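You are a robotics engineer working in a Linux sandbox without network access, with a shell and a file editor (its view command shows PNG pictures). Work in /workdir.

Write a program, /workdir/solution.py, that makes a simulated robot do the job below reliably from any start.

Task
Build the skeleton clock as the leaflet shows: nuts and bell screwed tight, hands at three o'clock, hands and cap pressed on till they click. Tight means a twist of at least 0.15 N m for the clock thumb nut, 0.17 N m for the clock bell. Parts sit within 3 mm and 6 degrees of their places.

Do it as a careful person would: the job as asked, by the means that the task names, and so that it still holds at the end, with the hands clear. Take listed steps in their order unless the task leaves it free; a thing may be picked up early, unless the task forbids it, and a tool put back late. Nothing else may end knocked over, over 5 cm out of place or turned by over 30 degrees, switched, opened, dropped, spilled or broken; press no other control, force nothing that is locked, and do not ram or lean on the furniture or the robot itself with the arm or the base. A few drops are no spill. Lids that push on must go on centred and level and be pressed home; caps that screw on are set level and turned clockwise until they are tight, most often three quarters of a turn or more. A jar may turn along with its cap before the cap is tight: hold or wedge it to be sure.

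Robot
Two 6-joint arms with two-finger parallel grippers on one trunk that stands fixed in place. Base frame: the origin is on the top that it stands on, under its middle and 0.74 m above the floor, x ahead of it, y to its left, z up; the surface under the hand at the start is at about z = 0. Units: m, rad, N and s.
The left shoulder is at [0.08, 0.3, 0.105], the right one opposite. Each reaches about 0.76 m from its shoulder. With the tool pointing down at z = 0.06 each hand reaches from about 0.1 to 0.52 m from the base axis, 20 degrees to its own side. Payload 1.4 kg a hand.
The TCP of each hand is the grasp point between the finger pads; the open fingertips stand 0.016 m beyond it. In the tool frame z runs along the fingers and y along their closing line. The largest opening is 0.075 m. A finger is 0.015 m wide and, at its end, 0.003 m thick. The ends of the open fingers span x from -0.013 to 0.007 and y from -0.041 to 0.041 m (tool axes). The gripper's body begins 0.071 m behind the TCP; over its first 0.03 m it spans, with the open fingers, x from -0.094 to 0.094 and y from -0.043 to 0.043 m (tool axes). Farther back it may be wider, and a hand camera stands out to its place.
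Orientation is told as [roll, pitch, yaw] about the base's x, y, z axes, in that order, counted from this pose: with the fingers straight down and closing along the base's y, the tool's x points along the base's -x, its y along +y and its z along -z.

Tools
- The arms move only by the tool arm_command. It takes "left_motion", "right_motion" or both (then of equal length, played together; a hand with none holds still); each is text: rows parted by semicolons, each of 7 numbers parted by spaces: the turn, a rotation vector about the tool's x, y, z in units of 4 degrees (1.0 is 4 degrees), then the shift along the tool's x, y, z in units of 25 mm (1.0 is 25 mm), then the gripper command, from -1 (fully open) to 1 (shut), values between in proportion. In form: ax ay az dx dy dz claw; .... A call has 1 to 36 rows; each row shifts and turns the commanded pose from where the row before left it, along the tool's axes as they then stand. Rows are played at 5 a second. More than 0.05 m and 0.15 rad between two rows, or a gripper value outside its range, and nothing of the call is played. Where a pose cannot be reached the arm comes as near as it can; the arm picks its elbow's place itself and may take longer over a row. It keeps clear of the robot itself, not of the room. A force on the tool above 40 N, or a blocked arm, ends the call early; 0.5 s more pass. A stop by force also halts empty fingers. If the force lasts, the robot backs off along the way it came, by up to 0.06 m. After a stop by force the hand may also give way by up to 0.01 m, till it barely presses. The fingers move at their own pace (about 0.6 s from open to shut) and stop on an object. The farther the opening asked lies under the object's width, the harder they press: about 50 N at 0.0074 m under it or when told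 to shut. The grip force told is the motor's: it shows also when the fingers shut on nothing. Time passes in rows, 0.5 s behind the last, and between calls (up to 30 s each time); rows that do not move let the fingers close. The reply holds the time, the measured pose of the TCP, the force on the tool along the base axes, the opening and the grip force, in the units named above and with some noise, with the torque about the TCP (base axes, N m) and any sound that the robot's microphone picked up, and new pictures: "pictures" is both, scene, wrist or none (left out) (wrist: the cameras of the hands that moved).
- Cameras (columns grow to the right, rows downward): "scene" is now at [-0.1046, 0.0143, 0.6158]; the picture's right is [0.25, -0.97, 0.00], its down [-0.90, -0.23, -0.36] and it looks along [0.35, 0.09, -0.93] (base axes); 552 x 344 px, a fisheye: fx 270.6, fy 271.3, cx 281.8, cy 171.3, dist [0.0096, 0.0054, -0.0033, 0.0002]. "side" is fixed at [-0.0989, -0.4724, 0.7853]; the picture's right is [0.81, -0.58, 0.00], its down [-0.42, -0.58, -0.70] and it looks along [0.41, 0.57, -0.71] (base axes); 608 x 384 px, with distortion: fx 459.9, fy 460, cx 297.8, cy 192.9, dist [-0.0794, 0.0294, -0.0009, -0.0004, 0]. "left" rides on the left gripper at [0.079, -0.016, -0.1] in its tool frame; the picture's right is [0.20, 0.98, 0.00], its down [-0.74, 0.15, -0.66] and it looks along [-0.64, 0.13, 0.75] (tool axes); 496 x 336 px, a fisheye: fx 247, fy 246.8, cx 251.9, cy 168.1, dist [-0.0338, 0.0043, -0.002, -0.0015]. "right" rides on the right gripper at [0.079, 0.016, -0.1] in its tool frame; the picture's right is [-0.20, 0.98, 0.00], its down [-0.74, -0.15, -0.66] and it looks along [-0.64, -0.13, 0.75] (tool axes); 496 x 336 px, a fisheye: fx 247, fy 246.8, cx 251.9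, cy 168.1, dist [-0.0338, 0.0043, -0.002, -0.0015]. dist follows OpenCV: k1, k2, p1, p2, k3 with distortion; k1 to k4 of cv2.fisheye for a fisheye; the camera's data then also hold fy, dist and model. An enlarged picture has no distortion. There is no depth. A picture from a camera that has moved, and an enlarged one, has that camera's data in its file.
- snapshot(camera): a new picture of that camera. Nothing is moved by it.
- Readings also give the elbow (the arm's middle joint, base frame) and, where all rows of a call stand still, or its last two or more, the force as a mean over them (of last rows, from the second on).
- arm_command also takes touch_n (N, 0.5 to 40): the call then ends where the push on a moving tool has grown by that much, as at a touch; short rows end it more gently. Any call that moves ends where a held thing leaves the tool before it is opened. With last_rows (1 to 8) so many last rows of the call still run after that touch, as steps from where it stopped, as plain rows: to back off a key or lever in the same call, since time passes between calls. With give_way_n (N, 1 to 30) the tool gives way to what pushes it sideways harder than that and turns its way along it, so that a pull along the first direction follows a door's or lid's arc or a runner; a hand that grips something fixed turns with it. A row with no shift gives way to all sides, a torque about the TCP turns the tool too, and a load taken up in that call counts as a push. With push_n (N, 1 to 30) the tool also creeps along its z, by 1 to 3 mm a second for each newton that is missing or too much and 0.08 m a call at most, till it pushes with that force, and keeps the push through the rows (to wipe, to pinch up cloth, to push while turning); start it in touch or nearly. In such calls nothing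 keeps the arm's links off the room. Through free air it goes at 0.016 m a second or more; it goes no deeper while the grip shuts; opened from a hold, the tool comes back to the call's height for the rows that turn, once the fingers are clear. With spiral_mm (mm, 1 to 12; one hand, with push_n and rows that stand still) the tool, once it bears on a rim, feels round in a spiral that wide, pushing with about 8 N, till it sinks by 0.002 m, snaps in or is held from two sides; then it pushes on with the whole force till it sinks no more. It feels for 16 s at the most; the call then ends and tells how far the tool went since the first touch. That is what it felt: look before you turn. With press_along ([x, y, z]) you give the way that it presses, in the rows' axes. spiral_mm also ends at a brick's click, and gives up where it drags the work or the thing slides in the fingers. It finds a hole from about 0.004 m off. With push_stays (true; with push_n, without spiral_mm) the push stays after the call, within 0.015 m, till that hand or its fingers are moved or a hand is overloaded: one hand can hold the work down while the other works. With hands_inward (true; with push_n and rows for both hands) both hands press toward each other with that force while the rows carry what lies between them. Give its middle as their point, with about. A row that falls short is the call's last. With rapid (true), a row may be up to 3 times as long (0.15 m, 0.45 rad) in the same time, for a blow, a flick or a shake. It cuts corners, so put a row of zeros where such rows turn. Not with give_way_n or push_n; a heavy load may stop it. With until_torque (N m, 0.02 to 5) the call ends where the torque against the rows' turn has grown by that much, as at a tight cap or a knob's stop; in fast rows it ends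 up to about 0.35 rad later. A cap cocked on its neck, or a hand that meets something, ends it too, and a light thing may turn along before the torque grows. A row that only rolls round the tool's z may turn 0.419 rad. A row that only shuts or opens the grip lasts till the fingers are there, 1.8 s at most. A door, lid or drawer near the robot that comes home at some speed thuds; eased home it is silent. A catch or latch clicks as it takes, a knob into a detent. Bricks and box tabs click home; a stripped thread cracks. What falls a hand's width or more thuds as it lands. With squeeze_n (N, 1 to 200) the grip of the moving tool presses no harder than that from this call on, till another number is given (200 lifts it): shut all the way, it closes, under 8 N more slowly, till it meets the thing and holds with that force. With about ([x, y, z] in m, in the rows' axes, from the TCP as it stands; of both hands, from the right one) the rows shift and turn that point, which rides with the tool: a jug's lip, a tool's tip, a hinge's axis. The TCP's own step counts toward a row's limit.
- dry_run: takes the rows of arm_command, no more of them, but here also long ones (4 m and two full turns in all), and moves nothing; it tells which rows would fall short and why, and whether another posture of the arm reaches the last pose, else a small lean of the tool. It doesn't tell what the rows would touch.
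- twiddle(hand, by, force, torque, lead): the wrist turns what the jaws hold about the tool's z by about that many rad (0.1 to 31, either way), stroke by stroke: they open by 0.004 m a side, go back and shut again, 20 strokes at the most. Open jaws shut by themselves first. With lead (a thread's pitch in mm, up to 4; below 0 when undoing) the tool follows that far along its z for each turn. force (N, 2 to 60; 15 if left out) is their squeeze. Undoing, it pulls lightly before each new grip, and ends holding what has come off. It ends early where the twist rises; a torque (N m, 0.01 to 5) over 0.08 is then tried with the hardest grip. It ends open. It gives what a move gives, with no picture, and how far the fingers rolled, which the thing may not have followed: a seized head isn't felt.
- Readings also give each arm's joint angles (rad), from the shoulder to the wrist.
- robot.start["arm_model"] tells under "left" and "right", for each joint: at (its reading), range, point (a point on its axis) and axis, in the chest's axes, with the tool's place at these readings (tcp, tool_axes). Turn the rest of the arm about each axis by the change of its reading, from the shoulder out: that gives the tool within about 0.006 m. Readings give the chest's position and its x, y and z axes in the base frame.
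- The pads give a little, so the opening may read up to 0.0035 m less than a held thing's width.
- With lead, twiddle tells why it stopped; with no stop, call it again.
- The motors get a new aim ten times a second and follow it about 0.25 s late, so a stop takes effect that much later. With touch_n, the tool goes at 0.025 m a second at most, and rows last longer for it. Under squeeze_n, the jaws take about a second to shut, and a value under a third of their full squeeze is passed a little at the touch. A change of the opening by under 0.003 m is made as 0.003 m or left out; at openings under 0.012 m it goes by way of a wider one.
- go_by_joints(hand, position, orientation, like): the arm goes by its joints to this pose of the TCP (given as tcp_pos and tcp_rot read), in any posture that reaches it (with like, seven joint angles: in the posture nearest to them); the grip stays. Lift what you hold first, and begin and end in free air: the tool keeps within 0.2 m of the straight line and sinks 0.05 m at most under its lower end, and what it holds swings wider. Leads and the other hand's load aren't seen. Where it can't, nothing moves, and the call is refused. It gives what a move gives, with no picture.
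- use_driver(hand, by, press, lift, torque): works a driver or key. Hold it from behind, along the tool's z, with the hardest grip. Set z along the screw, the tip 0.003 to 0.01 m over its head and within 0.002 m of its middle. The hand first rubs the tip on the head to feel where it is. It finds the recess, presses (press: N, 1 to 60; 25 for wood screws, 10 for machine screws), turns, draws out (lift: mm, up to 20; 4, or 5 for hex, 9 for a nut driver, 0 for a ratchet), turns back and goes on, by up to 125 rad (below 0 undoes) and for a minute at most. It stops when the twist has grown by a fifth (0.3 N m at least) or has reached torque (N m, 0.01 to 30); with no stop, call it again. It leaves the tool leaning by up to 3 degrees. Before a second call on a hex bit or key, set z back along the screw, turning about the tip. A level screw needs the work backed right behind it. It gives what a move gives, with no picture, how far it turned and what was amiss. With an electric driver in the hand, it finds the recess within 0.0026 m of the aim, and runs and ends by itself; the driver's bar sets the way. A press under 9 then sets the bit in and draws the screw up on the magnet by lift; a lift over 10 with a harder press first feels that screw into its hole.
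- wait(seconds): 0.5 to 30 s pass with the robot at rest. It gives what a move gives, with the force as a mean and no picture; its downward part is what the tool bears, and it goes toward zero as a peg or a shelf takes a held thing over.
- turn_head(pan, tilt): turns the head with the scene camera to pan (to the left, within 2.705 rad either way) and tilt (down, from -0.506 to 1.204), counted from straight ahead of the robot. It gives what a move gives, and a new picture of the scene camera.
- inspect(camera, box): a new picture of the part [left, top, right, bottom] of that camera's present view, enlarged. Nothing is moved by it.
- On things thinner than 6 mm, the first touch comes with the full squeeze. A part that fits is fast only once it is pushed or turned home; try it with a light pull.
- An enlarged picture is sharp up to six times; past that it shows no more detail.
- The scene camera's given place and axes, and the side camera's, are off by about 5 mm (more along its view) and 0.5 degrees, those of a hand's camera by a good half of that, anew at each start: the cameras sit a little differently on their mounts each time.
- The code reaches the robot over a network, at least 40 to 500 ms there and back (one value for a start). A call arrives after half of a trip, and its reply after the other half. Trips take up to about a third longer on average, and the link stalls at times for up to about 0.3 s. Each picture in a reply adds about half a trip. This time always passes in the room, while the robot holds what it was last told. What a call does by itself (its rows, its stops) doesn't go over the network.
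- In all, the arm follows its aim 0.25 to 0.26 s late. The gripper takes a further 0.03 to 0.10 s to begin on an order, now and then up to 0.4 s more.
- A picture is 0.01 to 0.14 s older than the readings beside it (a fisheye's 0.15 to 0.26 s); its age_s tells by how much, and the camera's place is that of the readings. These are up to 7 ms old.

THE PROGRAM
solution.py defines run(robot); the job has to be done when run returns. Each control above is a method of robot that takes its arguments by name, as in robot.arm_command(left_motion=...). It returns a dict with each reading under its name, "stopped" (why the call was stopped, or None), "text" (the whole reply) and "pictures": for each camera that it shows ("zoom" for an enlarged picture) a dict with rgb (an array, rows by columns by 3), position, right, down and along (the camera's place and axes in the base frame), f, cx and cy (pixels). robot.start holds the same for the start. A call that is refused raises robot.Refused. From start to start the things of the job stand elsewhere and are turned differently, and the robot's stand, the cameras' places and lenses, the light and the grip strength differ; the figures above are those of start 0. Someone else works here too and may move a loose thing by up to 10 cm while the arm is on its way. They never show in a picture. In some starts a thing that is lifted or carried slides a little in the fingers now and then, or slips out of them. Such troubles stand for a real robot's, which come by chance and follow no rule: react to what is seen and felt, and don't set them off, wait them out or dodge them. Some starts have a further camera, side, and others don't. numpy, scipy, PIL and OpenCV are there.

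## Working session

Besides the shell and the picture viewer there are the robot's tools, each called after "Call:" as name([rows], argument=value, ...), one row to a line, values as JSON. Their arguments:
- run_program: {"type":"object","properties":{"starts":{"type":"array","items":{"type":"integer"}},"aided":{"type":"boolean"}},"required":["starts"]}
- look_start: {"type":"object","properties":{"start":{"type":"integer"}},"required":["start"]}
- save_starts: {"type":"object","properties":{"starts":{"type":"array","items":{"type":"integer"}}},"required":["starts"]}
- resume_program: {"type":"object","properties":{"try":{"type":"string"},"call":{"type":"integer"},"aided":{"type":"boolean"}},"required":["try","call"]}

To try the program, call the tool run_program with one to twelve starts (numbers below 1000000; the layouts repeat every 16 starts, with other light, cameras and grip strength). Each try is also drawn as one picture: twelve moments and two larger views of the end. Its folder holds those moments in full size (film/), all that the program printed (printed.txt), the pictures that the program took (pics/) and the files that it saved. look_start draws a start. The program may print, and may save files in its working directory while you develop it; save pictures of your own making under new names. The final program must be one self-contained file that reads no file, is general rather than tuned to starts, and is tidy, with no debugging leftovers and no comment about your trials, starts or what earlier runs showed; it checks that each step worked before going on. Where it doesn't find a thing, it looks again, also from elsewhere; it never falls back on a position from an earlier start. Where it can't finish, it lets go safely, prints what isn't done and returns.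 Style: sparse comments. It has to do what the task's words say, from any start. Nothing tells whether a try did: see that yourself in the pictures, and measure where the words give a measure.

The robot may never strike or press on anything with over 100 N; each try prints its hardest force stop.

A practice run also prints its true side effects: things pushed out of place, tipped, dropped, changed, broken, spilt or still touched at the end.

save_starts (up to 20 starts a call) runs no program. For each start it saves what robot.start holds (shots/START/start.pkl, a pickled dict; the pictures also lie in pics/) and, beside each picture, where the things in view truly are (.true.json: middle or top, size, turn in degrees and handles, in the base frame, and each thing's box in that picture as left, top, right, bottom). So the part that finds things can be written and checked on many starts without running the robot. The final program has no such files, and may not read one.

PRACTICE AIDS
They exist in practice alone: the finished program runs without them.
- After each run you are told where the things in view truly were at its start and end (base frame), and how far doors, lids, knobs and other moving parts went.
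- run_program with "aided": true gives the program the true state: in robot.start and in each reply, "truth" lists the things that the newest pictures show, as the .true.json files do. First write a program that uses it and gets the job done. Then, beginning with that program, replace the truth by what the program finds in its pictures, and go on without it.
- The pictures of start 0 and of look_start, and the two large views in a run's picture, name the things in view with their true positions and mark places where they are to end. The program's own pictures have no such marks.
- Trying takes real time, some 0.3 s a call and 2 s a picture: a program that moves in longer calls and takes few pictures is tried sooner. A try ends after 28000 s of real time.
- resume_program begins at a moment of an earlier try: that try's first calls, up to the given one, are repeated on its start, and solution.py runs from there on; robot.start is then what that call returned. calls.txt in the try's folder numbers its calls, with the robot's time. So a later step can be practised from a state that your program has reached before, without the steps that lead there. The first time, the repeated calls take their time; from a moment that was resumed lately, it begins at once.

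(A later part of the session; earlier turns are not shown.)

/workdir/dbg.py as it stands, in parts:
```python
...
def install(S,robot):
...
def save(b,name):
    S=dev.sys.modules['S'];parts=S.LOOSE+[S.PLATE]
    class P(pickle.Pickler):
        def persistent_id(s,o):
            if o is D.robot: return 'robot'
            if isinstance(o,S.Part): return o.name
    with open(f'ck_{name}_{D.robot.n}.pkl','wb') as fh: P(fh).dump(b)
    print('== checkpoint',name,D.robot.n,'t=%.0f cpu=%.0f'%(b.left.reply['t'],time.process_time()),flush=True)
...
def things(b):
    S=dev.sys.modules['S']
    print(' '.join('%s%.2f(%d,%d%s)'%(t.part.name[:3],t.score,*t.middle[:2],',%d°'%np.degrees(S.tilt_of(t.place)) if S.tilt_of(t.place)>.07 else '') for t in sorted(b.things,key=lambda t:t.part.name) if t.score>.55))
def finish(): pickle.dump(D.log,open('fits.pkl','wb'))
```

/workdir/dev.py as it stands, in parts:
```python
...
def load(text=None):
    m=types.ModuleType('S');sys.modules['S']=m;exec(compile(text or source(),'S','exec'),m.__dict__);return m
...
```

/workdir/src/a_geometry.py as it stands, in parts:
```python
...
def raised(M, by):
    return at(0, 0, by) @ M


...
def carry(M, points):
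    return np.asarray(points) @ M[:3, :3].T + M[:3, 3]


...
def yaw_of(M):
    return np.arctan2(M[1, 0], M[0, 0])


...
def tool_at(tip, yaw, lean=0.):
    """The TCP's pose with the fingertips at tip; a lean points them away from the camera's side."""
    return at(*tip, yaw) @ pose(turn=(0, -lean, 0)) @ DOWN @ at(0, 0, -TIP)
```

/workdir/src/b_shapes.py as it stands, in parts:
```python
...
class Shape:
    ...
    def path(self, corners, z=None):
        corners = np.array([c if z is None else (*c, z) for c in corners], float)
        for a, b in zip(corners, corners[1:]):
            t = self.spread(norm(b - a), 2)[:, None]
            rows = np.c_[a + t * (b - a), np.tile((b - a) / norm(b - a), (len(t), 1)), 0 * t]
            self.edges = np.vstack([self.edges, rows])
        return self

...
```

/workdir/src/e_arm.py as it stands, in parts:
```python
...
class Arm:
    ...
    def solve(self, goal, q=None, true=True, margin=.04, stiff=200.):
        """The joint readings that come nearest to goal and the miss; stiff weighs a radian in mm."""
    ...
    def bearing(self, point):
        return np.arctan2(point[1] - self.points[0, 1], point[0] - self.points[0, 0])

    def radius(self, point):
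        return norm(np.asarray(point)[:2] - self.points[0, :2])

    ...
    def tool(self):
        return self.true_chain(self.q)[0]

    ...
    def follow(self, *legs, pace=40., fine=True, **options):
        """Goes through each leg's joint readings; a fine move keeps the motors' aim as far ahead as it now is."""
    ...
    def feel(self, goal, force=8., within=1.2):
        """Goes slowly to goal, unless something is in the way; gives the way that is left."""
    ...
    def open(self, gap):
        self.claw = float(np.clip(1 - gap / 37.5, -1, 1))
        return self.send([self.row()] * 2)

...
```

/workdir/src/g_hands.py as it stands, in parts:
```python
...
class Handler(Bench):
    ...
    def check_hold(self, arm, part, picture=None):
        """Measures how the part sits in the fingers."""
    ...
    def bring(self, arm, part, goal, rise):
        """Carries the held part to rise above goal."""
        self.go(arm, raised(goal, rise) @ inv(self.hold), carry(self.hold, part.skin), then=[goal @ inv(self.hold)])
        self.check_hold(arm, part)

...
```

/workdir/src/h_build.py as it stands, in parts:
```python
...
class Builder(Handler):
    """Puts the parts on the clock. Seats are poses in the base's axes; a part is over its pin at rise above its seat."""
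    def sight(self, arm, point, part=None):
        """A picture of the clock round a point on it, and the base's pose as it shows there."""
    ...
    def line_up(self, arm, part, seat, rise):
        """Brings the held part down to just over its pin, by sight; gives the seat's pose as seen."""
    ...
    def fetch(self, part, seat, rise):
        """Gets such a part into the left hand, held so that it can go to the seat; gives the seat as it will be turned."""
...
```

```bash
cd /workdir; cat src/g_hands.py src/h_build.py
```

```text
# ---------------------------------------------------------------- picking and placing

LEANS = (.1, .25, -.05, .4, -.2, .55, -.4, .7, -.6, .85, -.8, -.95, 1.)
WAYS = circle(24)


def backed(tool, by):
    """The tool drawn back by so much, as nearly upward as it can without a finger brushing what is between them."""
    way = UP - tool[:3, 1] * tool[2, 1]
    return at(*by * way / norm(way)) @ tool


def turned_like(M, other):
    """M, turned about its own z to be nearest to the other."""
    R = M[:3, :3].T @ other[:3, :3]
    return M @ at(0, 0, 0, np.arctan2(R[1, 0] - R[0, 1], R[0, 0] + R[1, 1]))


class Handler(Bench):
    """Finds, picks up and sets down parts. While a part is held, hold is its pose in tool axes."""
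    holder = hold = None

    def find(self, part):
        """The likeliest loose part of that kind; if none is known, the bench is searched again."""
        for skip, arm in product((1, 2, 0), (self.left, self.right)):
            if self.loose(part, .5):
                break
            print(f'Searching for the {part.name}.')
            tiles = []
            for tile in self.tiles(arm, self.cells(arm), skip):
                tiles.append(tile)
                self.notice([tile], [part])
                if self.loose(part, .7):
                    break
            else:
                self.notice(tiles, [part], tipped=True)
        if not self.loose(part, .5):
            raise Lost(f'the {part.name} is not to be found')
        sure = self.loose(part, .68)[:part.count]
        return min(sure, key=lambda thing: self.left.radius(thing.middle)) if sure else self.loose(part)[0]

    def seek(self, arm, part, middle):
        """Looks round a spot for a part that has moved."""
        known = len(self.loose(part, .65))
        spots = [middle, *(middle + (70 * np.cos(way), 70 * np.sin(way), 0) for way in circle(4))]
        tiles = []
        for spot in spots:
            picture = self.view(arm, spot, 130)
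            if picture:
                tiles.append((spot, picture))
                for tipped in False, True:
                    self.notice(tiles[-1:], [part], tipped, 115)
                    if len(self.loose(part, .65)) > known:
                        return

    def locate(self, arm, thing, span):
        """Looks closely at a thing and corrects its place; tells whether it is there."""
        part, before = thing.part, thing.place
        picture = arm.look(thing.middle, max(part.radius, part.height / 2) + span + 6)
        loose = part.doubt(span, 4, .08)
        fits = [Fit(part.shape, before, [picture], loose, 2)]
        if span > 5 or fits[0].score < .6:
            stances = [at(0, 0, z) @ at(*-before[:2, 3]) @ before for z in (-4, 0, 4)]
            for _, M in best_places(picture, part.rough, stances, grid(before[:2, 3], span, 1.5), 1.5, 5, 4):
                fits.append(Fit(part.shape, M, [picture], loose, 1.5))
        fit = max(fits, key=lambda fit: fit.score * min(fit.count, 60))
        if tilt_of(fit.pose) < .05:
            fit = Fit(part.shape, level(fit.pose), [picture], part.doubt(2, 3, .004), .7)
        dbg('locate', picture, part, fit, before)  #DBG
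        if fit.score < .52:
            return False
        place = twelve_ahead(picture, fit.pose) if part is DIAL else fit.pose
        if part is DIAL and abs(yaw_of(inv(place) @ fit.pose)) < .2:
            place = fit.pose
        thing.place, thing.eye = place if part.keyed else turned_like(place, before), picture.camera[:3, 3]
        self.things = [other for other in self.things if other is thing or other.part is PLATE
                       or norm(other.middle - thing.middle) > min(part.radius, 12) + min(other.part.radius, 12) - 4]
        return True

    def merit(self, arm, tool, gap, rise, cloud):
        """How good it is to come down on this pose from rise above it: 1 at best, not above 0 if it can't be done."""
        if -tool[2, 2] < .45 or Gripper(gap).lowest(tool) < 4:
            return -1.
        poses = [backed(tool, by) for by in (rise, rise / 2, 0)]
        room = min(self.room(M, gap, cloud) for M in poses)
        if room < 1:
            return -1.
        heading = wrap(np.arctan2(-tool[0, 1], tool[1, 1]) - arm.bearing(tool[:3, 3]))
        return -1. if abs(heading) > 2.3 else min(arm.ease(cloud, poses[2], poses[0]), room / 5) * (1 - .04 * abs(heading))

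    def plan(self, arm, thing, target, rise, free, leans=LEANS, liking=lambda goal: 1.):
        """The best (merit, grasp, goal) to take the thing to target; if free, the goal may be turned any way."""
        part, cloud, best = thing.part, self.cloud(arm, thing), (0., None, None)
        first = np.arctan2(thing.place[2, 1], thing.place[2, 0]) if tilt_of(thing.place) > .05 else 0
        ways = [np.pi / 2, -np.pi / 2] if part is PLATE else first + WAYS
        for lean in leans:
            worth = 1 - .35 * abs(lean - .1)
            if best[0] > worth - .12:
                break
            grasps = [part.grasp(way, lean) for way in ways]
            takes = [self.merit(arm, thing.place @ grasp, part.width + 12, part.height - part.grip + 12, cloud)
                     * (.6 < abs(thing.place @ grasp)[2, 2] or abs(thing.place @ grasp)[2, 1] < .2)
                     * all(norm(turn_of(inv(bar) @ thing.place @ grasp)) > .4 for bar in thing.barred) for grasp in grasps]
            if max(takes) <= 0:
                continue
            puts = [self.merit(arm, target @ grasp, part.width + 7, rise, cloud) if free or take > 0 else 0
                    for take, grasp in zip(takes, grasps)]
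            for i, turn in product(range(len(ways)), range(len(ways)) if free else (0,)):
                put, goal = puts[(i + turn) % len(ways)], target @ at(0, 0, 0, WAYS[turn])
                merit = worth * (min(takes[i], put) + .1 * (takes[i] + put)) / 1.2
                if min(takes[i], put) > .05 and merit > best[0] and merit * liking(goal) > best[0]:
                    best = merit * liking(goal), grasps[i], goal
        return best

    def pick(self, arm, thing, grasp):
        """Takes the thing up; if it is not as planned, notes what was seen and gives up."""
        part, planned = thing.part, thing.place
        clear = part.height - part.grip
        self.use(arm)
        arm.open(min(part.width + 13, 75))
        thing.barred.append(planned @ grasp)
        self.go(arm, backed(planned @ grasp, clear + 22), then=[planned @ grasp], but=thing)
        for span, rise in (20, clear + 6), (4, clear + 3):
            if not self.locate(arm, thing, span):
                self.things.remove(thing)
                self.seek(arm, part, thing.middle)
                raise Trouble(f'the {part.name} is not where it was')
            if norm(turn_of(inv(planned) @ thing.place)) > .15 or apart(planned, thing.place) > 15:
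                thing.barred.pop()
                raise Trouble(f'the {part.name} lies otherwise than it seemed')
            arm.settle(backed(thing.place @ grasp, rise), 1.)
        if arm.feel(thing.place @ grasp) > 2.5:
            st(arm, 'blocked')  #DBG
            arm.move(backed(arm.tool, clear + 10), pace=15)
            raise Trouble(f'something is in the way by the {part.name}')
        self.locate(arm, thing, 2)
        arm.settle(thing.place @ grasp, 1.5, 1)
        arm.shut()
        st(arm, 'shut')  #DBG
        if not -4 < arm.gap - part.width < 1.5:
            self.release(arm, part, clear + 10, 13)
            raise Trouble(f'the fingers missed the {part.name}')
        self.things.remove(thing)
        self.holder, self.hold = arm, inv(arm.tool) @ thing.place
        self.hold[1, 3] -= carry(self.hold, UP * (part.grip + 4))[1]
        arm.follow(arm.column(arm.tool, arm.q, carry(arm.tool, TIP * UP)[2] + 30)[1:], pace=12)
        self.check_hold(arm, part)

    def check_hold(self, arm, part, picture=None):
        """Measures how the part sits in the fingers."""
        if arm.gap < part.width - 5:
            raise Trouble(f'the {part.name} has slipped from the fingers')
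        guess = arm.tool @ self.hold
        picture = picture or arm.look(carry(guess, UP * part.height / 2), max(part.radius, part.height / 2) + 10)
        fit = Fit(part.shape, guess, [picture], part.doubt(1.5, 1.5, .02), 1.5)
        if fit.score < .6:
            pivot = arm.tool @ at(0, 0, TIP - 4)
            starts = [pivot @ pose((x, 0, z), (0, turn, 0)) @ inv(pivot) @ guess
                      for x, z, turn in product((-3, 0, 3), (-3, 0, 3, 6), (-.3, -.15, 0, .15, .3))]
            other = max((Fit(part.shape, M, [picture], part.doubt(2, 2, .08), 1.5) for M in starts), key=lambda fit: fit.score)
            fit = other if other.score > fit.score + .08 else fit
        dbg('hold', picture, part, fit, guess)  #DBG
        if fit.score > .4:
            self.hold = inv(arm.tool) @ fit.pose

    def release(self, arm, part, rise, by=8):
        arm.relax()
        arm.open(min(part.width + by, 75))
        self.holder = self.hold = None
        arm.follow([arm.solve(backed(arm.tool, up), arm.q, stiff=60.)[0] for up in np.linspace(0, rise, 5)[1:]], pace=12)

    def recover(self, part):
        """After a failed try: stands a part that is still held on the bench, or looks for one that fell."""
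        arm = self.holder
        if arm and arm.gap < part.width - 5:
            middle = carry(arm.tool @ self.hold, UP * part.height / 2)
            arm.open(60)
            self.holder = self.hold = None
            self.seek(arm, part, middle * (1, 1, 0) + 15 * UP)
        elif arm:
            self.park_part(arm, part)

    def park_part(self, arm, part):
        cloud = self.cloud(arm)
        for spot in islice(self.free_spots(arm, Thing(part, arm.tool @ self.hold)), 8):
            goals = [at(*spot, way) for way in WAYS]
            merits = [self.merit(arm, goal @ inv(self.hold), part.width + 7, 15, cloud) for goal in goals]
            if max(merits) > .1:
                return self.set_down(arm, part, goals[np.argmax(merits)])
        raise Lost(f'there is no room to put the {part.name} down')

    def bring(self, arm, part, goal, rise):
        """Carries the held part to rise above goal."""
        self.go(arm, raised(goal, rise) @ inv(self.hold), carry(self.hold, part.skin), then=[goal @ inv(self.hold)])
        self.check_hold(arm, part)

    def set_down(self, arm, part, goal):
        self.bring(arm, part, goal, 14)
        arm.feel(raised(goal, -4) @ inv(self.hold), 5)
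        st(arm, 'set down')  #DBG
        thing = Thing(part, arm.tool @ self.hold)
        self.things.append(thing)
        self.release(arm, part, part.height - part.grip + 20)
        if not self.locate(arm, thing, 8):
            self.things.remove(thing)
            self.seek(arm, part, thing.middle)

    def free_spots(self, arm, thing):
        """Bare places on the bench that the arm and the left one reach, nearest to their liking first."""
        spots = grid((250, 150), (150, 400), 15)
        room = cKDTree(self.cloud(arm, thing)[:, :2]).query(spots[:, :2])[0] - max(thing.part.radius, 22)
        left, own = (np.array([some.radius(spot) for spot in spots]) for some in (self.left, arm))
        cost = np.maximum(abs(left - 290), abs(own - 290)) + .1 * norm(spots - self.base[:3, 3], axis=1) - 2 * np.minimum(room, 30)
        cost[(room < 8) | (np.maximum(left, own) > 430) | (np.minimum(left, own) < 170)] = np.inf
        while np.isfinite(cost.min()):
            spot = spots[cost.argmin()]
            cost[norm(spots - spot, axis=1) < 25] = np.inf
            yield spot

    def is_bare(self, arm, spot, radius):
        self.use(arm)
        picture = self.view(arm, spot, radius + 25)
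        if not picture:
            return False
        points = grid(spot, radius, 2)
        points = points[norm(points - spot, axis=1) < radius]
        points = points[picture.inside(points) & ~Gripper(arm.gap + 4).hides(carry(inv(arm.tool), points), arm.eye[:3, 3])]
        r, g, b = (picture.colours(points) / picture.grey).T
        light = r + g + b
        odd = (abs(r - b) > .09 * light) | (abs(np.log(light / np.median(light))) > .55)
        print('   bare', spot, len(points), odd.mean().round(3))  #DBG
        return len(points) > radius ** 2 / 3 and odd.mean() < .01

    def stage(self, thing, places, seat):
        """Stands the thing up on a bare spot from which the left hand can take it to its seat."""
        part = thing.part
        for arm in sorted((self.left, self.right), key=lambda arm: arm.radius(thing.middle)):
            for spot, thing.place in product(islice(self.free_spots(arm, thing), 8), places):
                best = yaw_of(seat) + self.left.bearing(spot) - self.left.bearing(seat[:3, 3])
                liking = (lambda goal: .65 + .35 * np.cos(yaw_of(goal) - best)) if part.keyed else lambda goal: 1.
                merit, grasp, goal = self.plan(arm, thing, at(*spot), 15, True, liking=liking)
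                if merit and self.is_bare(arm, spot, max(part.radius + 8, 28)):
                    self.pick(arm, thing, grasp)
                    return self.set_down(arm, part, goal)
        thing.cramped, thing.barred = thing.cramped + 1, []
        if thing.cramped > 2 or thing.score < .7:
            self.things.remove(thing)
            self.seek(self.left if thing.middle[1] > 0 else self.right, part, thing.middle)
        raise Trouble(f'there is no way to take the {part.name}')


# ---------------------------------------------------------------- building

class Builder(Handler):
    """Puts the parts on the clock. Seats are poses in the base's axes; a part is over its pin at rise above its seat."""

    def sight(self, arm, point, part=None):
        """A picture of the clock round a point on it, and the base's pose as it shows there."""
        screens = [(part.shape, arm.tool @ self.hold)] if part else []
        picture = arm.look(carry(self.base, point), 90)
        fit = Fit(self.clock, self.base, [picture], (3, 3, 3, .015, .015, .015), 2, screens)
        if fit.score < .6:
            stances = [at(0, 0, self.base[2, 3], yaw_of(self.base) + turn) for turn in (-.1, -.05, 0, .05, .1)]
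            starts = best_places(picture, self.clock, stances, grid(self.base[:2, 3], 30, 2), 2, 4)
            fit = max([fit] + [Fit(self.clock, M, [picture], (3, 3, 3, .015, .015, .03), 2, screens) for _, M in starts],
                      key=lambda fit: fit.score)
        fit = Fit(self.clock, fit.pose, [picture], (1, 1, 1, .006, .006, .006), .7, screens)
        dbg('base', picture, None, fit, self.base, self.clock, screens)  #DBG
        if fit.score < .45:
            raise Trouble('the clock does not show where it was')
        if apart(fit.pose, self.base) > 4:
            self.base = level(fit.pose, self.base[2, 3])
        return picture, fit.pose

    def line_up(self, arm, part, seat, rise):
        """Brings the held part down to just over its pin, by sight; gives the seat's pose as seen."""
        for gap in 5, 3, 2, 1.5, 1.5, 1.5, 1.5:
            picture, base = self.sight(arm, carry(seat, UP * rise * .6), part)
            self.check_hold(arm, part, picture)
            goal = base @ seat
            miss = twist(inv(raised(goal, rise)) @ arm.tool @ self.hold)
            print('   miss', miss[:3].round(2), np.degrees(miss[3:]).round(2))  #DBG
            if norm(miss[:2]) < .55 and miss[2] < 4.5 and norm(miss[3:5]) < .012 and abs(miss[5]) * part.keyed < .012:
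                break
            arm.move(raised(goal, rise + gap) @ inv(self.hold), pace=6)
        return goal

    def enter(self, arm, part, seat, rise):
        """Gets the held part over the tip of its pin."""
        for _ in range(4):
            goal = self.line_up(arm, part, seat, rise)
            left = arm.feel(raised(goal, max(rise - 7, -1)) @ inv(self.hold), 6, 2.5)
            st(arm, f'entered {left:.1f}')  #DBG
            if left < 3:
                return goal
            arm.move(raised(goal, rise + 6) @ inv(self.hold), pace=8)
        raise Trouble(f'the {part.name} does not go onto its pin')

    def thread(self, arm, part, seat, rise):
        """Lowers the held part down its pin."""
        goal = self.enter(arm, part, seat, rise)
        if part is PLATE:
            arm.feel(raised(goal, 20) @ inv(self.hold), 8, 2.5)
            goal = self.enter(arm, part, seat, 13)
        left = arm.feel(raised(goal, -1) @ inv(self.hold), 8, 2)
        st(arm, f'lowered {left:.1f}')  #DBG

    def seated(self, arm, part, seat):
        """Where the part is in the base's axes, if it shows on or near its seat."""
        picture, base = self.sight(arm, seat[:3, 3])
        picture = arm.look(carry(base @ seat, UP * part.height / 2), max(part.radius, part.height / 2) + 12, [(self.clock, base)])
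        fits = [Fit(part.shape, raised(base @ seat, up), [picture], part.doubt(1, 3, .02), 1.5) for up in (0, 4, 8)]
        fit = max(fits, key=lambda fit: fit.score)
        dbg('seated', picture, part, fit, base @ seat)  #DBG
        return inv(base) @ fit.pose if fit.score > .5 else None

    def fetch(self, part, seat, rise):
        """Gets such a part into the left hand, held so that it can go to the seat; gives the seat as it will be turned."""
        for _ in range(4):
            thing = self.find(part)
            places = [thing.place]
            if part is PILLAR and tilt_of(thing.place) > .7:
                places.append(thing.place @ pose(UP * part.height, (np.pi, 0, 0)))
            for thing.place in places:
                merit, grasp, goal = self.plan(self.left, thing, self.base @ seat, rise + 12, not part.keyed)
                print('plan', part.name, thing.middle.round(), round(thing.score, 2), 'tilt %.0f' % np.degrees(tilt_of(thing.place)), 'merit', round(merit, 2), merit and 'lean %.2f' % -np.arcsin(grasp[2, 0]))  #DBG
                if merit > .2:
                    self.pick(self.left, thing, grasp)
                    return inv(self.base) @ goal
            self.stage(thing, places, self.base @ seat)
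        raise Trouble(f'the {part.name} does not come within reach')

    def fit(self, part, seat, rise):
        arm = self.left
        for _ in range(12):
            try:
                self.recover(part)
                turned = self.fetch(part, seat, rise)
                self.bring(arm, part, self.base @ turned, rise + 10)
                self.thread(arm, part, turned, rise)
                self.release(arm, part, part.height - part.grip + 35)
                self.seated(arm, part, turned)
                self.clock.add(part.shape, turned, edges=True)
                return
            except Trouble as trouble:
                print(f'Trying again: {trouble}.')
        raise Lost(f'the {part.name} is not fitted')


def steps():
    wheels = [(part, at(x, y), top) for part, (x, y, top) in zip((BARREL, BRASS, COPPER, ESCAPE, ANCHOR), PINS.values())]
    return wheels + [(PILLAR, at(x, y), 57) for x, y in STUDS] + [(PLATE, at(0, 0, 44), 44)]
```

```bash
cd /workdir; ls runs/020_start5/*.pkl; grep -v -E '_base|_hold|miss|_locate|shut' runs/020_start5/out.txt | cut -c1-200 | tail -32; echo; grep -v -E '_base|_hold|miss|_locate|shut' runs/020_start10/out.txt | cut -c1-200 | head -60; ls runs/020_start5 | head -5; ls runs/020_start5/film
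```

```text
runs/020_start5/ck_00_136.pkl
runs/020_start5/ck_01_174.pkl
runs/020_start5/ck_02_208.pkl
runs/020_start5/ck_03_248.pkl
runs/020_start5/ck_04_297.pkl
runs/020_start5/ck_05_336.pkl
runs/020_start5/ck_06_377.pkl
runs/020_start5/ck_07_417.pkl
runs/020_start5/ck_08_447.pkl
runs/020_start5/ck_09_478.pkl
runs/020_start5/ck_10_517.pkl
runs/020_start5/fits.pkl
   329 entered 0.8 tip [387.6 124.5 95.3] lag [0.0 0.0 0.0] F [-2.3 1.8 -1.8] M [0.00 -0.03 0.00] gap 13.0 stopped in row 2 (left hand): the force 
   331 lowered 0.1 tip [387.9 124.8 59.6] lag [1.0 -0.5 3.0] F [-0.3 -0.2 4.6] M [0.00 0.07 0.01] gap 13.0 
   0336_seated anchor 0.78/289 [1.2 -1.5 -0.2 0.1 0.2 -0.0] tilt1
== checkpoint 05 336 t=405 cpu=71
plan pillar [370. 405.  30.] 0.85 tilt 1 merit 0.89 lean 0.40
   371 entered 1.7 tip [392.0 69.2 114.0] lag [0.0 0.2 2.0] F [3.2 -1.2 2.3] M [0.01 0.01 -0.01] gap 15.8 
   372 lowered 1.5 tip [392.7 69.3 62.6] lag [0.3 -0.0 3.5] F [-0.6 -0.3 4.0] M [0.02 0.07 0.02] gap 15.8 
   0377_seated pillar 0.91/248 [0.5 0.1 -0.4 0.2 -0.2 -0.0] tilt0
== checkpoint 06 377 t=445 cpu=74
plan pillar [454. 294.  29.] 0.91 tilt 1 merit 0.89 lean 0.25
   411 entered 1.3 tip [392.5 180.5 111.5] lag [-1.0 0.2 1.7] F [5.5 -2.4 1.6] M [0.03 0.04 0.00] gap 16.6 
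   412 lowered 0.7 tip [393.4 180.6 59.8] lag [-1.4 0.1 2.5] F [3.2 -3.3 5.7] M [0.07 0.01 0.02] gap 16.6 
   0417_seated pillar 0.90/274 [1.9 0.2 0.7 0.2 -0.5 0.0] tilt0
== checkpoint 07 417 t=482 cpu=78
plan pillar [400. 534.  20.] 0.87 tilt 1 merit 0.94 lean 0.25
   441 entered 0.8 tip [244.1 72.3 112.6] lag [-2.9 0.6 2.6] F [1.0 -1.1 3.7] M [0.00 0.10 0.01] gap 16.6 
   442 lowered 0.7 tip [243.6 71.6 61.5] lag [-3.1 0.6 3.5] F [-1.4 0.5 4.4] M [0.01 0.03 0.07] gap 16.6 
   0447_seated pillar 0.88/274 [1.7 1.3 0.2 0.1 -0.4 0.0] tilt0
== checkpoint 08 447 t=514 cpu=81
plan pillar [367. 585.  21.] 0.88 tilt 1 merit 0.0 0.0
Trying again: there is no way to take the pillar.
plan pillar [367. 585.  21.] 0.88 tilt 1 merit 0.46 lean 0.10
   473 entered 0.8 tip [245.2 181.6 110.4] lag [-2.8 -0.5 2.7] F [1.0 1.1 3.2] M [0.02 0.06 0.05] gap 15.8 
   474 lowered 1.7 tip [244.6 182.1 60.2] lag [-0.0 0.0 0.0] F [-0.2 0.8 0.3] M [-0.09 -0.06 -0.04] gap 15.8 stopped in row 12 (left hand): the force
   0478_seated pillar 0.89/269 [1.4 -0.1 0.7 -0.2 -0.3 -0.0] tilt0
== checkpoint 09 478 t=562 cpu=96
plan front plate [378. -62.  17.] 0.88 tilt 0 merit 0.69 lean 0.25
   502 entered 0.5 tip [309.2 125.4 104.7] lag [-3.6 2.8 -1.8] F [4.3 -2.8 -1.1] M [0.13 0.07 0.01] gap 23.8 
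   511 entered 0.9 tip [308.4 124.0 73.8] lag [-3.0 2.4 0.5] F [-0.2 0.4 -0.2] M [0.10 0.10 0.02] gap 23.8 
   512 lowered 0.5 tip [307.5 123.8 66.4] lag [-3.5 2.9 1.1] F [0.1 0.8 4.2] M [-0.10 0.25 -0.06] gap 23.8 
   0517_seated front  0.86/649 [0.7 -0.6 -0.6 -0.3 -0.2 -0.1] tilt0
== checkpoint 10 517 t=600 cpu=100

   no go: there is no clear way
   no go: there is no clear way
anc0.59(382,35,67°) bar0.81(356,450) bel0.82(496,474) bra0.87(607,495) cap0.86(43,-180,4°) cop0.89(147,460) dia0.93(442,-97) esc0.79(13,562) fro0.89(354,50) hou0.87(260,-45) min0.90(236,-128) pil0.87(
== checkpoint 00 140 t=143 cpu=157
plan barrel [357. 451.  18.] 0.81 tilt 1 merit 0.85 lean 0.25
   164 entered -0.4 tip [244.9 228.2 41.0] lag [-2.5 -1.4 0.3] F [4.0 -0.1 1.2] M [-0.05 0.07 0.02] gap 51.1 
   165 lowered 1.7 tip [245.1 228.8 31.0] lag [-2.8 -1.5 2.2] F [0.4 -1.0 3.7] M [0.09 0.20 0.01] gap 51.1 
   0170_seated barrel 0.84/308 [1.2 1.2 1.4 0.1 -0.3 -0.0] tilt0
== checkpoint 01 170 t=252 cpu=160
plan brass wheel [607. 495.  15.] 0.87 tilt 1 merit 0.84 lean 0.55
   183 blocked tip [612.4 490.2 34.0] lag [0.0 0.0 0.0] F [-6.9 -2.2 -0.3] M [0.07 -0.06 0.03] gap 28.1 stopped in row 2 (left hand): the force 
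Trying again: something is in the way by the brass wheel.
plan brass wheel [611. 489.  18.] 0.87 tilt 1 merit 0.75 lean 0.70
Trying again: the brass wheel is not where it was.
plan brass wheel [609. 492.  14.] 0.77 tilt 1 merit 0.83 lean 0.55
   STOP (0, 0, None) 26.1 q [-0.36  0.73  0.7   1.21  1.46 -0.2 ] elbow 57.0 tip [541. 466. 148.] goal [ 0.31 -0.47  2.07  0.97  1.61  0.06] least 57 [[0.244, 0.3691, 0.3022]]
Trying again: stopped in row 6 (left hand): the held thing left the tool; the commanded pose is now the measured one.
plan brass wheel [708. 495.  36.] 0.54 tilt 89 merit 0.0 0.0
Trying again: there is no way to take the brass wheel.
Searching for the brass wheel.
   no go: there is no clear way
plan brass wheel [249. 364.  26.] 0.67 tilt 57 merit 0.76 lean 0.70
Trying again: the brass wheel is not where it was.
plan brass wheel [372. 144.  25.] 0.62 tilt 74 merit 0.0 0.0
Trying again: there is no way to take the brass wheel.
plan brass wheel [543. 222.  38.] 0.55 tilt 57 merit 0.19 lean -0.80
   bare [340. 380.   0.] 1125 0.577
   bare [325. 410.   0.] 1125 0.998
   bare [310. 440.   0.] 1125 0.999
   bare [295. 470.   0.] 1125 0.999
   bare [310. 380.   0.] 1125 0.534
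   bare [355. 410.   0.] 1125 1.0
   bare [340. 440.   0.] 1125 1.0
   bare [190. 545.   0.] 1125 0.112
Trying again: there is no way to take the brass wheel.
plan brass wheel [314. 719.  33.] 0.55 tilt 72 merit 0.0 0.0
Trying again: there is no way to take the brass wheel.
plan brass wheel [274. 666.  23.] 0.87 tilt 57 merit 0.0 0.0
Trying again: there is no way to take the brass wheel.
plan brass wheel [274. 666.  23.] 0.87 tilt 57 merit 0.24 lean 1.00
Trying again: a pose is out of reach.
plan brass wheel [279. 653.  47.] 0.87 tilt 62 merit 0.27 lean 1.00
   STOP (75, 75, None) -3.0 q [-1.1   0.86  0.73  1.49  1.55  0.45] elbow 57.0 tip [280. 678.  75.] goal [-1.25  0.84  0.83  1.47  1.13  0.02] least 57 [[0.16, 0.497, 0.277]]
Trying again: stopped in row 3 (left hand): the held thing left the tool; the commanded pose is now the measured one.
plan brass wheel [279. 653.  47.] 0.87 tilt 62 merit 0.0 0.0
Trying again: there is no way to take the brass wheel.
Traceback (most recent call last):
  File "solution.py", line 9, in run
    b.fit(part,seat,rise);dbg.save(b,'%02d'%(i+1))
    ~~~~~^^^^^^^^^^^^^^^^
  File "S", line 1430, in fit
S.Lost: the brass wheel is not fitted
0140_locate.jpg
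0142_locate.jpg
0148_locate.jpg
0151_hold.jpg
0154_hold.jpg
00_0s.png
01_24s.png
02_49s.png
03_72s.png
04_94s.png
05_147s.png
06_205s.png
07_258s.png
08_323s.png
09_400s.png
10_492s.png
11_601s.png
```

```bash
cd /workdir; ls v | tail -30; ls runs/020_start5/pics | tail -5; cat harness.py | head -60; cat exp.py | head -60
```

```text
a.png
b.png
m.png
scene0.png
scene1.png
side0.png
side1.png
553_zoom.png
559_zoom.json
559_zoom.png
560_zoom.json
560_zoom.png
import dev,pickle,numpy as np,cv2,time,os
class Rec:
    """wraps the robot: counts calls, prints extra text"""
    def __init__(s,robot,verbose=True): s._r=robot;s.start=robot.start;s.Refused=robot.Refused;s.n=0;s.verbose=verbose
    def __getattr__(s,k):
        if k.startswith('_'): raise AttributeError(k)
        f=getattr(s._r,k)
        def g(**a):
            r=f(**a);s.n+=1
            ex=[l for l in r['text'].split('\n') if not l.startswith(('t:','left_','right_','chest','head','left joints','right joints'))]
            if ex and s.verbose and k not in('inspect','snapshot'): print('   >',s.n,k,' | '.join(ex)[:400])
            return r
        return g
LOG=[]
def keep(tag,pic,**k):
    LOG.append(dict(tag=tag,shot=pic.shot,camera=pic.camera,**k))
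def patch(S):
    o=S.Picture.__init__
    def init(s,shot,*a,**k): o(s,shot,*a,**k);s.shot=shot
    S.Picture.__init__=init
def save(): pickle.dump(LOG,open('log.pkl','wb'))
from dev import *
import harness as H
S=None
def setup(robot):
    global S
    S=load();H.patch(S);return S,H.Rec(robot)
def tw(M): return S.twist(M)*[1,1,1,57.3,57.3,57.3]
def st(A,tag=''): print(f'{A.robot.n:4d} {A.reply["t"]:6.1f}',tag,'tip',S.carry(A.tool,(0,0,16)),'lag',tw(S.inv(A.reading)@A.aim)[:3],'F',A.force,'M',A.torque,'gap',round(A.gap,1),A.reply[A.side+'_grasp_force'],A.reply['stopped'] or '')
def show(name,p,items): cv2.imwrite(f'{len(H.LOG):03d}_{name}.jpg',draw(p,items)[...,::-1]);H.keep(name,p,items=[it[1] for it in items])
def calibrate(L,B):
    base=S.base_shape();sights=[]
    for i,(x,y,z,yaw,lean) in enumerate([(0,0,135,-.6,.1),(0,0,135,.5,0),(-10,20,135,-2.2,0),(30,0,135,-1.4,.45),(-40,0,110,0,-.25),(-10,40,130,-1.5,-.1),(50,10,130,.1,.3),(0,-40,130,.9,.1)]):
        if i==0: print('fingers',L.see_fingers(),S.carry(L.eye,L.fingertips))
        G=S.tool_at([B[0,3]+x,B[1,3]+y,z+10],yaw,lean);G=L.true_chain(L.solve(G,stiff=15.,margin=.08)[0])[0]
        L.travel(G,130);p=L.look(S.carry(B,[10,0,10]),125)
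        best=max([S.Fit(base,B,[p],[15,15,15,.08,.08,.08],8 if i<3 else 4,start=B@S.at(*d)) for d in ([(a,b) for a in(-12,0,12) for b in(-8,0,8)] if i<2 else [(0,0)])],key=lambda f:f.score)
        f=S.Fit(base,best.pose,[p],[15,15,15,.08,.08,.08],1)
        if f.score>.5: sights.append((L.q,S.inv(p.camera)@f.pose));B=L.adjust(sights,B)
    print('cal',tw(B),L.spread,np.degrees(L.errors[:10]),L.errors[10:13],np.degrees(L.errors[13:]))
    return B
def locate(A,part,M,span=9,rad=None,screens=()):
    p=A.look(S.carry(M,(0,0,part.height/2)),rad or max(part.shape.rods[:,2].max(initial=0),part.height/2,np.abs(part.shape.edges[:,:2]).max())+span+6,screens)
    D=[6,6,2,.02,.02,.1 if part.keyed else 1e-4];g=np.arange(-span,span+.1,3)
    f=max([S.Fit(part.shape,M,[p],D,2,start=S.at(a,b)@M) for a in g for b in g],key=lambda f:f.score)
    print('  locate',part.name,round(f.score,2),tw(f.pose));show('loc',p,[(part.shape,f.pose)]);return f.pose
def pick(A,part,M,yaw,lean,span=9):
    g=S.at(0,0,0,-S.yaw_of(M))@S.tool_at((0,0,part.grip),yaw,lean);top=part.height-part.grip
    A.open(min(75,part.width+14));A.travel(S.raised(M@g,top+30));M=locate(A,part,M,span)
    if S.tilt_of(M)<.05: M=S.level(M)
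    A.settle(S.raised(M@g,top+5));M=locate(A,part,M,0)
    if S.tilt_of(M)<.05: M=S.level(M)
    A.settle(S.raised(M@g,top+5));A.move(M@g,pace=10);A.settle(M@g);st(A,'down')
    hold=S.inv(A.tool)@M;A.shut();st(A,'shut');hold[1,3]=0;A.move(S.raised(A.tool,25),pace=15);st(A,'lift')
    return inhand(A,part,hold,2)
def inhand(A,part,hold,reach=1):
    p=A.look(S.carry(A.tool@hold,(0,0,part.height*.6)),max(part.height/2,np.abs(part.shape.edges[:,:2]).max())+5)
    f=S.Fit(part.shape,A.tool@hold,[p],[2,2,2,.04,.04,.05 if part.keyed else 1e-4],reach);h=S.inv(A.tool)@f.pose
    print('  inhand',round(f.score,2),f.count,'change',tw(S.inv(hold)@h),'top in tool',S.carry(h,(0,0,part.height)));show('inh',p,[(part.shape,f.pose)]);return h
def basefit(A,clock,B,part,hold,P):
    sc=[(part.shape,A.tool@hold)] if part else [];p=A.look(P,85,sc)
    f=S.Fit(clock,B,[p],[3,3,3,.015,.015,.015],2);show('base',p,[(clock,f.pose)]);print('  base',round(f.score,2),f.count,tw(S.inv(B)@f.pose));return f.pose
def align(A,clock,B,part,hold,seat,h,n=4):
    for i in range(n):
        hold=inhand(A,part,hold);B2=basefit(A,clock,B,part,hold,S.carry(B@seat,(0,0,h/2)))
        want=S.raised(B2@seat,h);e=tw(S.inv(want)@A.tool@hold);print('  err',e)
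        if S.norm(e[:2])<.35 and S.norm(e[3:5])<.5 and abs(e[2])<1.5 and abs(e[5])<.7: break
        A.move(want@S.inv(hold),pace=10,still=2)
    return B2,hold
def seat_for(B,hold,u,v,z,yaw):
    s=S.at(u,v,z);G=B@s@S.inv(hold);return s@S.at(0,0,0,yaw-np.arctan2(-G[0,1],G[1,1]))
```

View /workdir/runs/020_start5/film/11_601s.png

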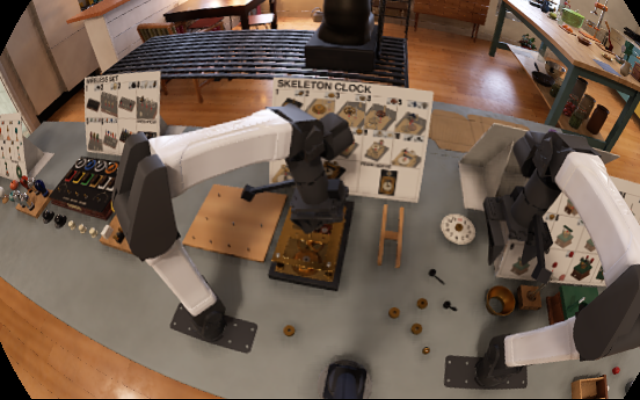

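```bash
cd /workdir; cat p1.py | head -30; cat > r1.py <<'E'
import dev,dbg,pickle,numpy as np
S=dev.load()
b=dbg.load('runs/020_start5/ck_10_517.pkl')
print(b.base.round(2)); dbg.things(b)
bs=pickle.load(open('bases.pkl','rb'))
print({k:np.round(v,2) if not hasattr(v,'shape') or v.shape!=(4,4) else (v[0,3].round(),v[1,3].round(),round(S.yaw_of(v),2)) for k,v in bs.items()} if isinstance(bs,dict) else bs)
L=b.left
print(np.degrees(L.limits).round())
for name,(u,v,z) in dict(n0=(85,-55,51),n1=(85,55,51),n2=(-65,-55,51),n3=(-65,55,51),bell=(130,0,55),hour=(0,0,60),cap=(0,0,80)).items():
    p=S.carry(b.base,(u,v,z));be=L.bearing(p)
    print(name,p.round(),'r',round(L.radius(p)),'bearing %.2f'%be)
    for lean in (0,.1,.2,.3):
        s=''
        for h in np.arange(-2.4,2.41,.1):
            q,m=L.solve(S.tool_at(p,be+h,lean),margin=.05)
            s+='#' if m<.3 else '.'
        print('   ',lean,s)
E
python r1.py
```

```text
from f1 import *
BY={p.name:p for p in S.LOOSE+[S.PLATE]}
def offline(run,s):
    log=getlog(run,s);b=S.Builder(Fake(s));e=[e for e in log if e['tag']=='bench'][0];b.base,b.leaflet=e['base'],e['leaflet'];b.left.errors,b.right.errors=e['errors']
    b.right.q=b.right.solve(b.right.posture(.1,190,165))[0]
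    b.things=[S.Thing(S.PLATE,e['plate'])]+[S.Thing(BY[n],S.at(c[0]-8,c[1],max(c[2]-BY[n].height/2,0),np.radians(t['yaw']+90))) for n,c,t in T(s) if n!='front plate'];return b
if __name__=='__main__':
  for run,s in [RUNS[0],RUNS[7],RUNS[8]]:
    b=offline(run,s);t0=time.time();row=[]
    for part,seat,rise in S.steps():
        th=b.find(part);m,g,goal=b.plan(b.left,th,b.base@seat,rise+12,not part.keyed)
        row.append('%s %.2f'%(part.name[:3],m)+(' l%.2f'%np.arcsin(g[2,0]) if m else ''));b.things.remove(th);b.clock.add(part.shape,seat)
    print(s,round(time.time()-t0),row)
[[  1.     0.03   0.   308.02]
 [ -0.03   1.     0.   125.85]
 [  0.     0.     1.    25.27]
 [  0.     0.     0.     1.  ]]
bel0.75(634,366) cap0.77(107,-158) dia0.84(428,-238) hou0.85(218,-202) min0.85(298,-165) thu0.80(110,128) thu0.76(184,-83) thu0.72(151,-133) thu0.70(212,-143)
[array([[  1.  ,  -0.  ,  -0.  , 291.29],
       [  0.  ,   1.  ,   0.  , 125.58],
       [  0.  ,  -0.  ,   1.  ,  27.31],
       [  0.  ,   0.  ,   0.  ,   1.  ]]), array([[  1.  ,  -0.  ,  -0.  , 293.17],
       [  0.  ,   1.  ,   0.01, 181.7 ],
       [  0.  ,  -0.01,   1.  ,  19.92],
       [  0.  ,   0.  ,   0.  ,   1.  ]]), array([[  1.  ,   0.  ,  -0.01, 304.71],
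       [ -0.  ,   1.  ,  -0.  , 228.42],
       [  0.01,   0.  ,   1.  ,  26.25],
       [  0.  ,   0.  ,   0.  ,   1.  ]]), array([[  1.  ,   0.  ,  -0.  , 293.1 ],
       [ -0.  ,   1.  ,   0.  , 133.63],
       [  0.  ,  -0.  ,   1.  ,  32.26],
       [  0.  ,   0.  ,   0.  ,   1.  ]]), array([[  1.  ,  -0.  ,  -0.01, 301.54],
       [  0.  ,   1.  ,  -0.  , 128.5 ],
       [  0.01,   0.  ,   1.  ,  28.87],
       [  0.  ,   0.  ,   0.  ,   1.  ]]), array([[  1.  ,  -0.  ,  -0.  , 295.98],
       [  0.  ,   1.  ,   0.  , 130.55],
       [  0.  ,  -0.  ,   1.  ,  19.7 ],
       [  0.  ,   0.  ,   0.  ,   1.  ]]), array([[  1.  ,   0.  ,   0.  , 286.67],
       [ -0.  ,   1.  ,   0.  , 126.06],
       [ -0.  ,  -0.  ,   1.  ,  30.88],
       [  0.  ,   0.  ,   0.  ,   1.  ]]), array([[  1.  ,   0.01,  -0.  , 300.49],
       [ -0.01,   1.  ,   0.  , 224.08],
       [  0.  ,  -0.  ,   1.  ,  25.73],
       [  0.  ,   0.  ,   0.  ,   1.  ]]), array([[  1.  ,   0.  ,   0.  , 293.84],
       [ -0.  ,   1.  ,   0.  , 121.45],
       [ -0.  ,  -0.  ,   1.  ,  24.  ],
       [  0.  ,   0.  ,   0.  ,   1.  ]]), array([[  1.  ,   0.  ,  -0.  , 290.06],
       [ -0.  ,   1.  ,   0.  , 129.1 ],
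       [  0.  ,  -0.  ,   1.  ,  28.93],
       [  0.  ,   0.  ,   0.  ,   1.  ]]), array([[  1.  ,  -0.01,  -0.01, 305.88],
       [  0.01,   1.  ,  -0.01, 238.34],
       [  0.01,   0.01,   1.  ,  19.84],
       [  0.  ,   0.  ,   0.  ,   1.  ]]), array([[  1.  ,   0.  ,  -0.  , 298.13],
       [ -0.  ,   1.  ,  -0.  , 131.81],
       [  0.  ,   0.  ,   1.  ,  28.93],
       [  0.  ,   0.  ,   0.  ,   1.  ]]), array([[  1.  ,   0.  ,  -0.01, 300.6 ],
       [ -0.  ,   1.  ,   0.  , 125.11],
       [  0.01,  -0.  ,   1.  ,  28.58],
       [  0.  ,   0.  ,   0.  ,   1.  ]]), array([[  1.  ,  -0.01,   0.  , 290.45],
       [  0.01,   1.  ,  -0.  , 235.39],
       [ -0.  ,   0.  ,   1.  ,  26.37],
       [  0.  ,   0.  ,   0.  ,   1.  ]]), array([[  1.  ,  -0.  ,   0.  , 289.77],
       [  0.  ,   1.  ,   0.01,  75.43],
       [ -0.  ,  -0.01,   1.  ,  23.92],
       [  0.  ,   0.  ,   0.  ,   1.  ]]), array([[  1.  ,  -0.01,   0.  , 289.74],
       [  0.01,   1.  ,   0.01, 229.55],
       [ -0.  ,  -0.01,   1.  ,  15.99],
       [  0.  ,   0.  ,   0.  ,   1.  ]])]
[[-148.  173.]
 [ -88.  118.]
 [   2.  175.]
 [ -88.   88.]
 [   2.  178.]
 [-118.  118.]]
n0 [391.  68.  76.] r 404 bearing -0.61
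    0 ...###############.............##############....
    0.1 ...##########################################....
    0.2 .....#######################################.....
    0.3 .......###################################.......
n1 [395. 178.  76.] r 356 bearing -0.35
    0 ...##########################################....
    0.1 ...##########################################....
    0.2 ....########################################.....
    0.3 .....#######################################.....
n2 [241.  73.  76.] r 291 bearing -0.90
    0 ...###########################################...
    0.1 ...##########################################....
    0.2 ....########################################.....
    0.3 .....#######################################.....
n3 [245. 183.  76.] r 219 bearing -0.56
    0 ..############################################...
    0.1 ...##########################################....
    0.2 ....########################################.....
    0.3 .....#######################################.....
bell [438. 122.  80.] r 418 bearing -0.44
    0 ...#########.........................########....
    0.1 ....#########################################....
    0.2 .......###################################.......
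    0.3 ........#################################........
hour [308. 126.  85.] r 303 bearing -0.61
    0 ...###########################################...
    0.1 ...##########################################....
    0.2 ....########################################.....
    0.3 .....#######################################.....
cap [308. 126. 105.] r 303 bearing -0.61
    0 ...###########################################...
    0.1 ...##########################################....
    0.2 ....########################################.....
    0.3 ......#####################################......
```

```bash
cd /workdir; cat > xrun.py <<'E'
"""dev-only: run an experiment function with output to out.txt"""
import dev,dbg,traceback,contextlib,numpy as np
def go(robot,fn,ck=None):
    S=dev.load();R=dbg.install(S,robot)
    with open('out.txt','w',1) as fh, contextlib.redirect_stdout(fh):
      try: fn(S,R,dbg.load('/workdir/runs/'+ck) if ck else S.Builder(R))
      except Exception: traceback.print_exc(file=fh)
      finally: dbg.finish()
E
cat > solution.py <<'E'
import sys; sys.path.insert(0,'/workdir')
import xrun,dbg,numpy as np
def main(S,R,b):
    A=b.left;part=S.NUT;seat=S.at(-65,55,47)
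    turned=b.fetch(part,seat,10)
    b.bring(A,part,b.base@turned,20)
    goal=b.line_up(A,part,turned,10)
    dbg.save(b,'a')
    def rep(tag):
        pic,base=b.sight(A,S.carry(turned,(0,0,8)),part);b.check_hold(A,part,pic)
        print(tag,'nut',S.tw(S.inv(base@turned)@A.tool@b.hold).round(2));S.st(A,tag)
    R.verbose=True
    left=A.feel(S.raised(goal,-1)@S.inv(b.hold),4,1);print('left',left);rep('down')
    dbg.save(b,'b')
    for i in range(8):
        P=(A.tool@b.hold)[:3,3];path=[A.q]
        for a in (.125,.25):
            path.append(A.solve(S.at(*P,-a)@S.at(*-P)@A.tool,path[-1])[0])
        s=A.follow(path[1:],push_n=4,until_torque=.2);print(s,A.q.round(2));rep('turn%d'%i)
        if s: break
def run(robot): xrun.go(robot,main,'020_start5/ck_10_517.pkl')
E
```

```text
(no output)
```

Call:
resume_program(try="020_start5", call=517, aided=true)

```text
start 5: the program ran to its end; ended at 646 s after 46 calls; force stops 0; side effects: sk nut0 is still touched; picture: runs/021_start5/film.png
truly, at the start (base frame, m): spring barrel middle [0.274, 0.519, 0.008], turned 80.0 degrees; large brass wheel middle [0.174, 0.284, 0.017], turned -20.0 degrees; copper wheel middle [0.122, 0.411, 0.019], turned -8.0 degrees; steel escape wheel middle [0.539, 0.474, 0.021], turned 23.0 degrees; blue anchor middle [0.277, 0.368, 0.031], turned -56.0 degrees; clock pillar middle [0.349, 0.59, 0.022], turned -111.0 degrees; clock pillar middle [0.353, 0.409, 0.032], turned -94.0 degrees; clock pillar middle [0.437, 0.302, 0.032], turned -4.0 degrees; clock pillar middle [0.381, 0.541, 0.022], turned -10.0 degrees; front plate middle [0.38, -0.055, 0.014], turned -90.0 degrees; enamel clock face middle [0.424, -0.231, 0.015], turned -102.0 degrees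; clock thumb nut middle [0.094, 0.131, 0.007], turned 161.0 degrees; clock thumb nut middle [0.174, -0.079, 0.007], turned 45.0 degrees; clock thumb nut middle [0.204, -0.139, 0.007], turned -9.0 degrees; clock thumb nut middle [0.144, -0.13, 0.007], turned 125.0 degrees; short hour hand middle [0.206, -0.209, 0.005], turned -109.0 degrees
truly, at the end (base frame, m): spring barrel middle [0.252, 0.13, 0.033], turned -147.0 degrees; large brass wheel middle [0.295, 0.13, 0.042], turned 38.0 degrees; copper wheel middle [0.323, 0.103, 0.044], turned -145.0 degrees; steel escape wheel middle [0.344, 0.13, 0.046], turned -23.0 degrees; blue anchor middle [0.368, 0.13, 0.046], turned -90.0 degrees; clock pillar middle [0.23, 0.185, 0.047], turned -142.0 degrees; clock pillar middle [0.38, 0.075, 0.047], turned -142.0 degrees; clock pillar middle [0.38, 0.185, 0.047], turned -21.0 degrees; clock pillar middle [0.23, 0.075, 0.047], turned -86.0 degrees; front plate middle [0.305, 0.13, 0.071], turned -90.0 degrees; enamel clock face middle [0.424, -0.231, 0.015], turned -102.0 degrees; clock thumb nut middle [0.23, 0.185, 0.085], turned 35.0 degrees; clock thumb nut middle [0.174, -0.079, 0.007], turned 45.0 degrees; clock thumb nut middle [0.204, -0.139, 0.007], turned -9.0 degrees; clock thumb nut middle [0.144, -0.13, 0.007], turned 125.0 degrees; short hour hand middle [0.206, -0.209, 0.005], turned -109.0 degrees
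```

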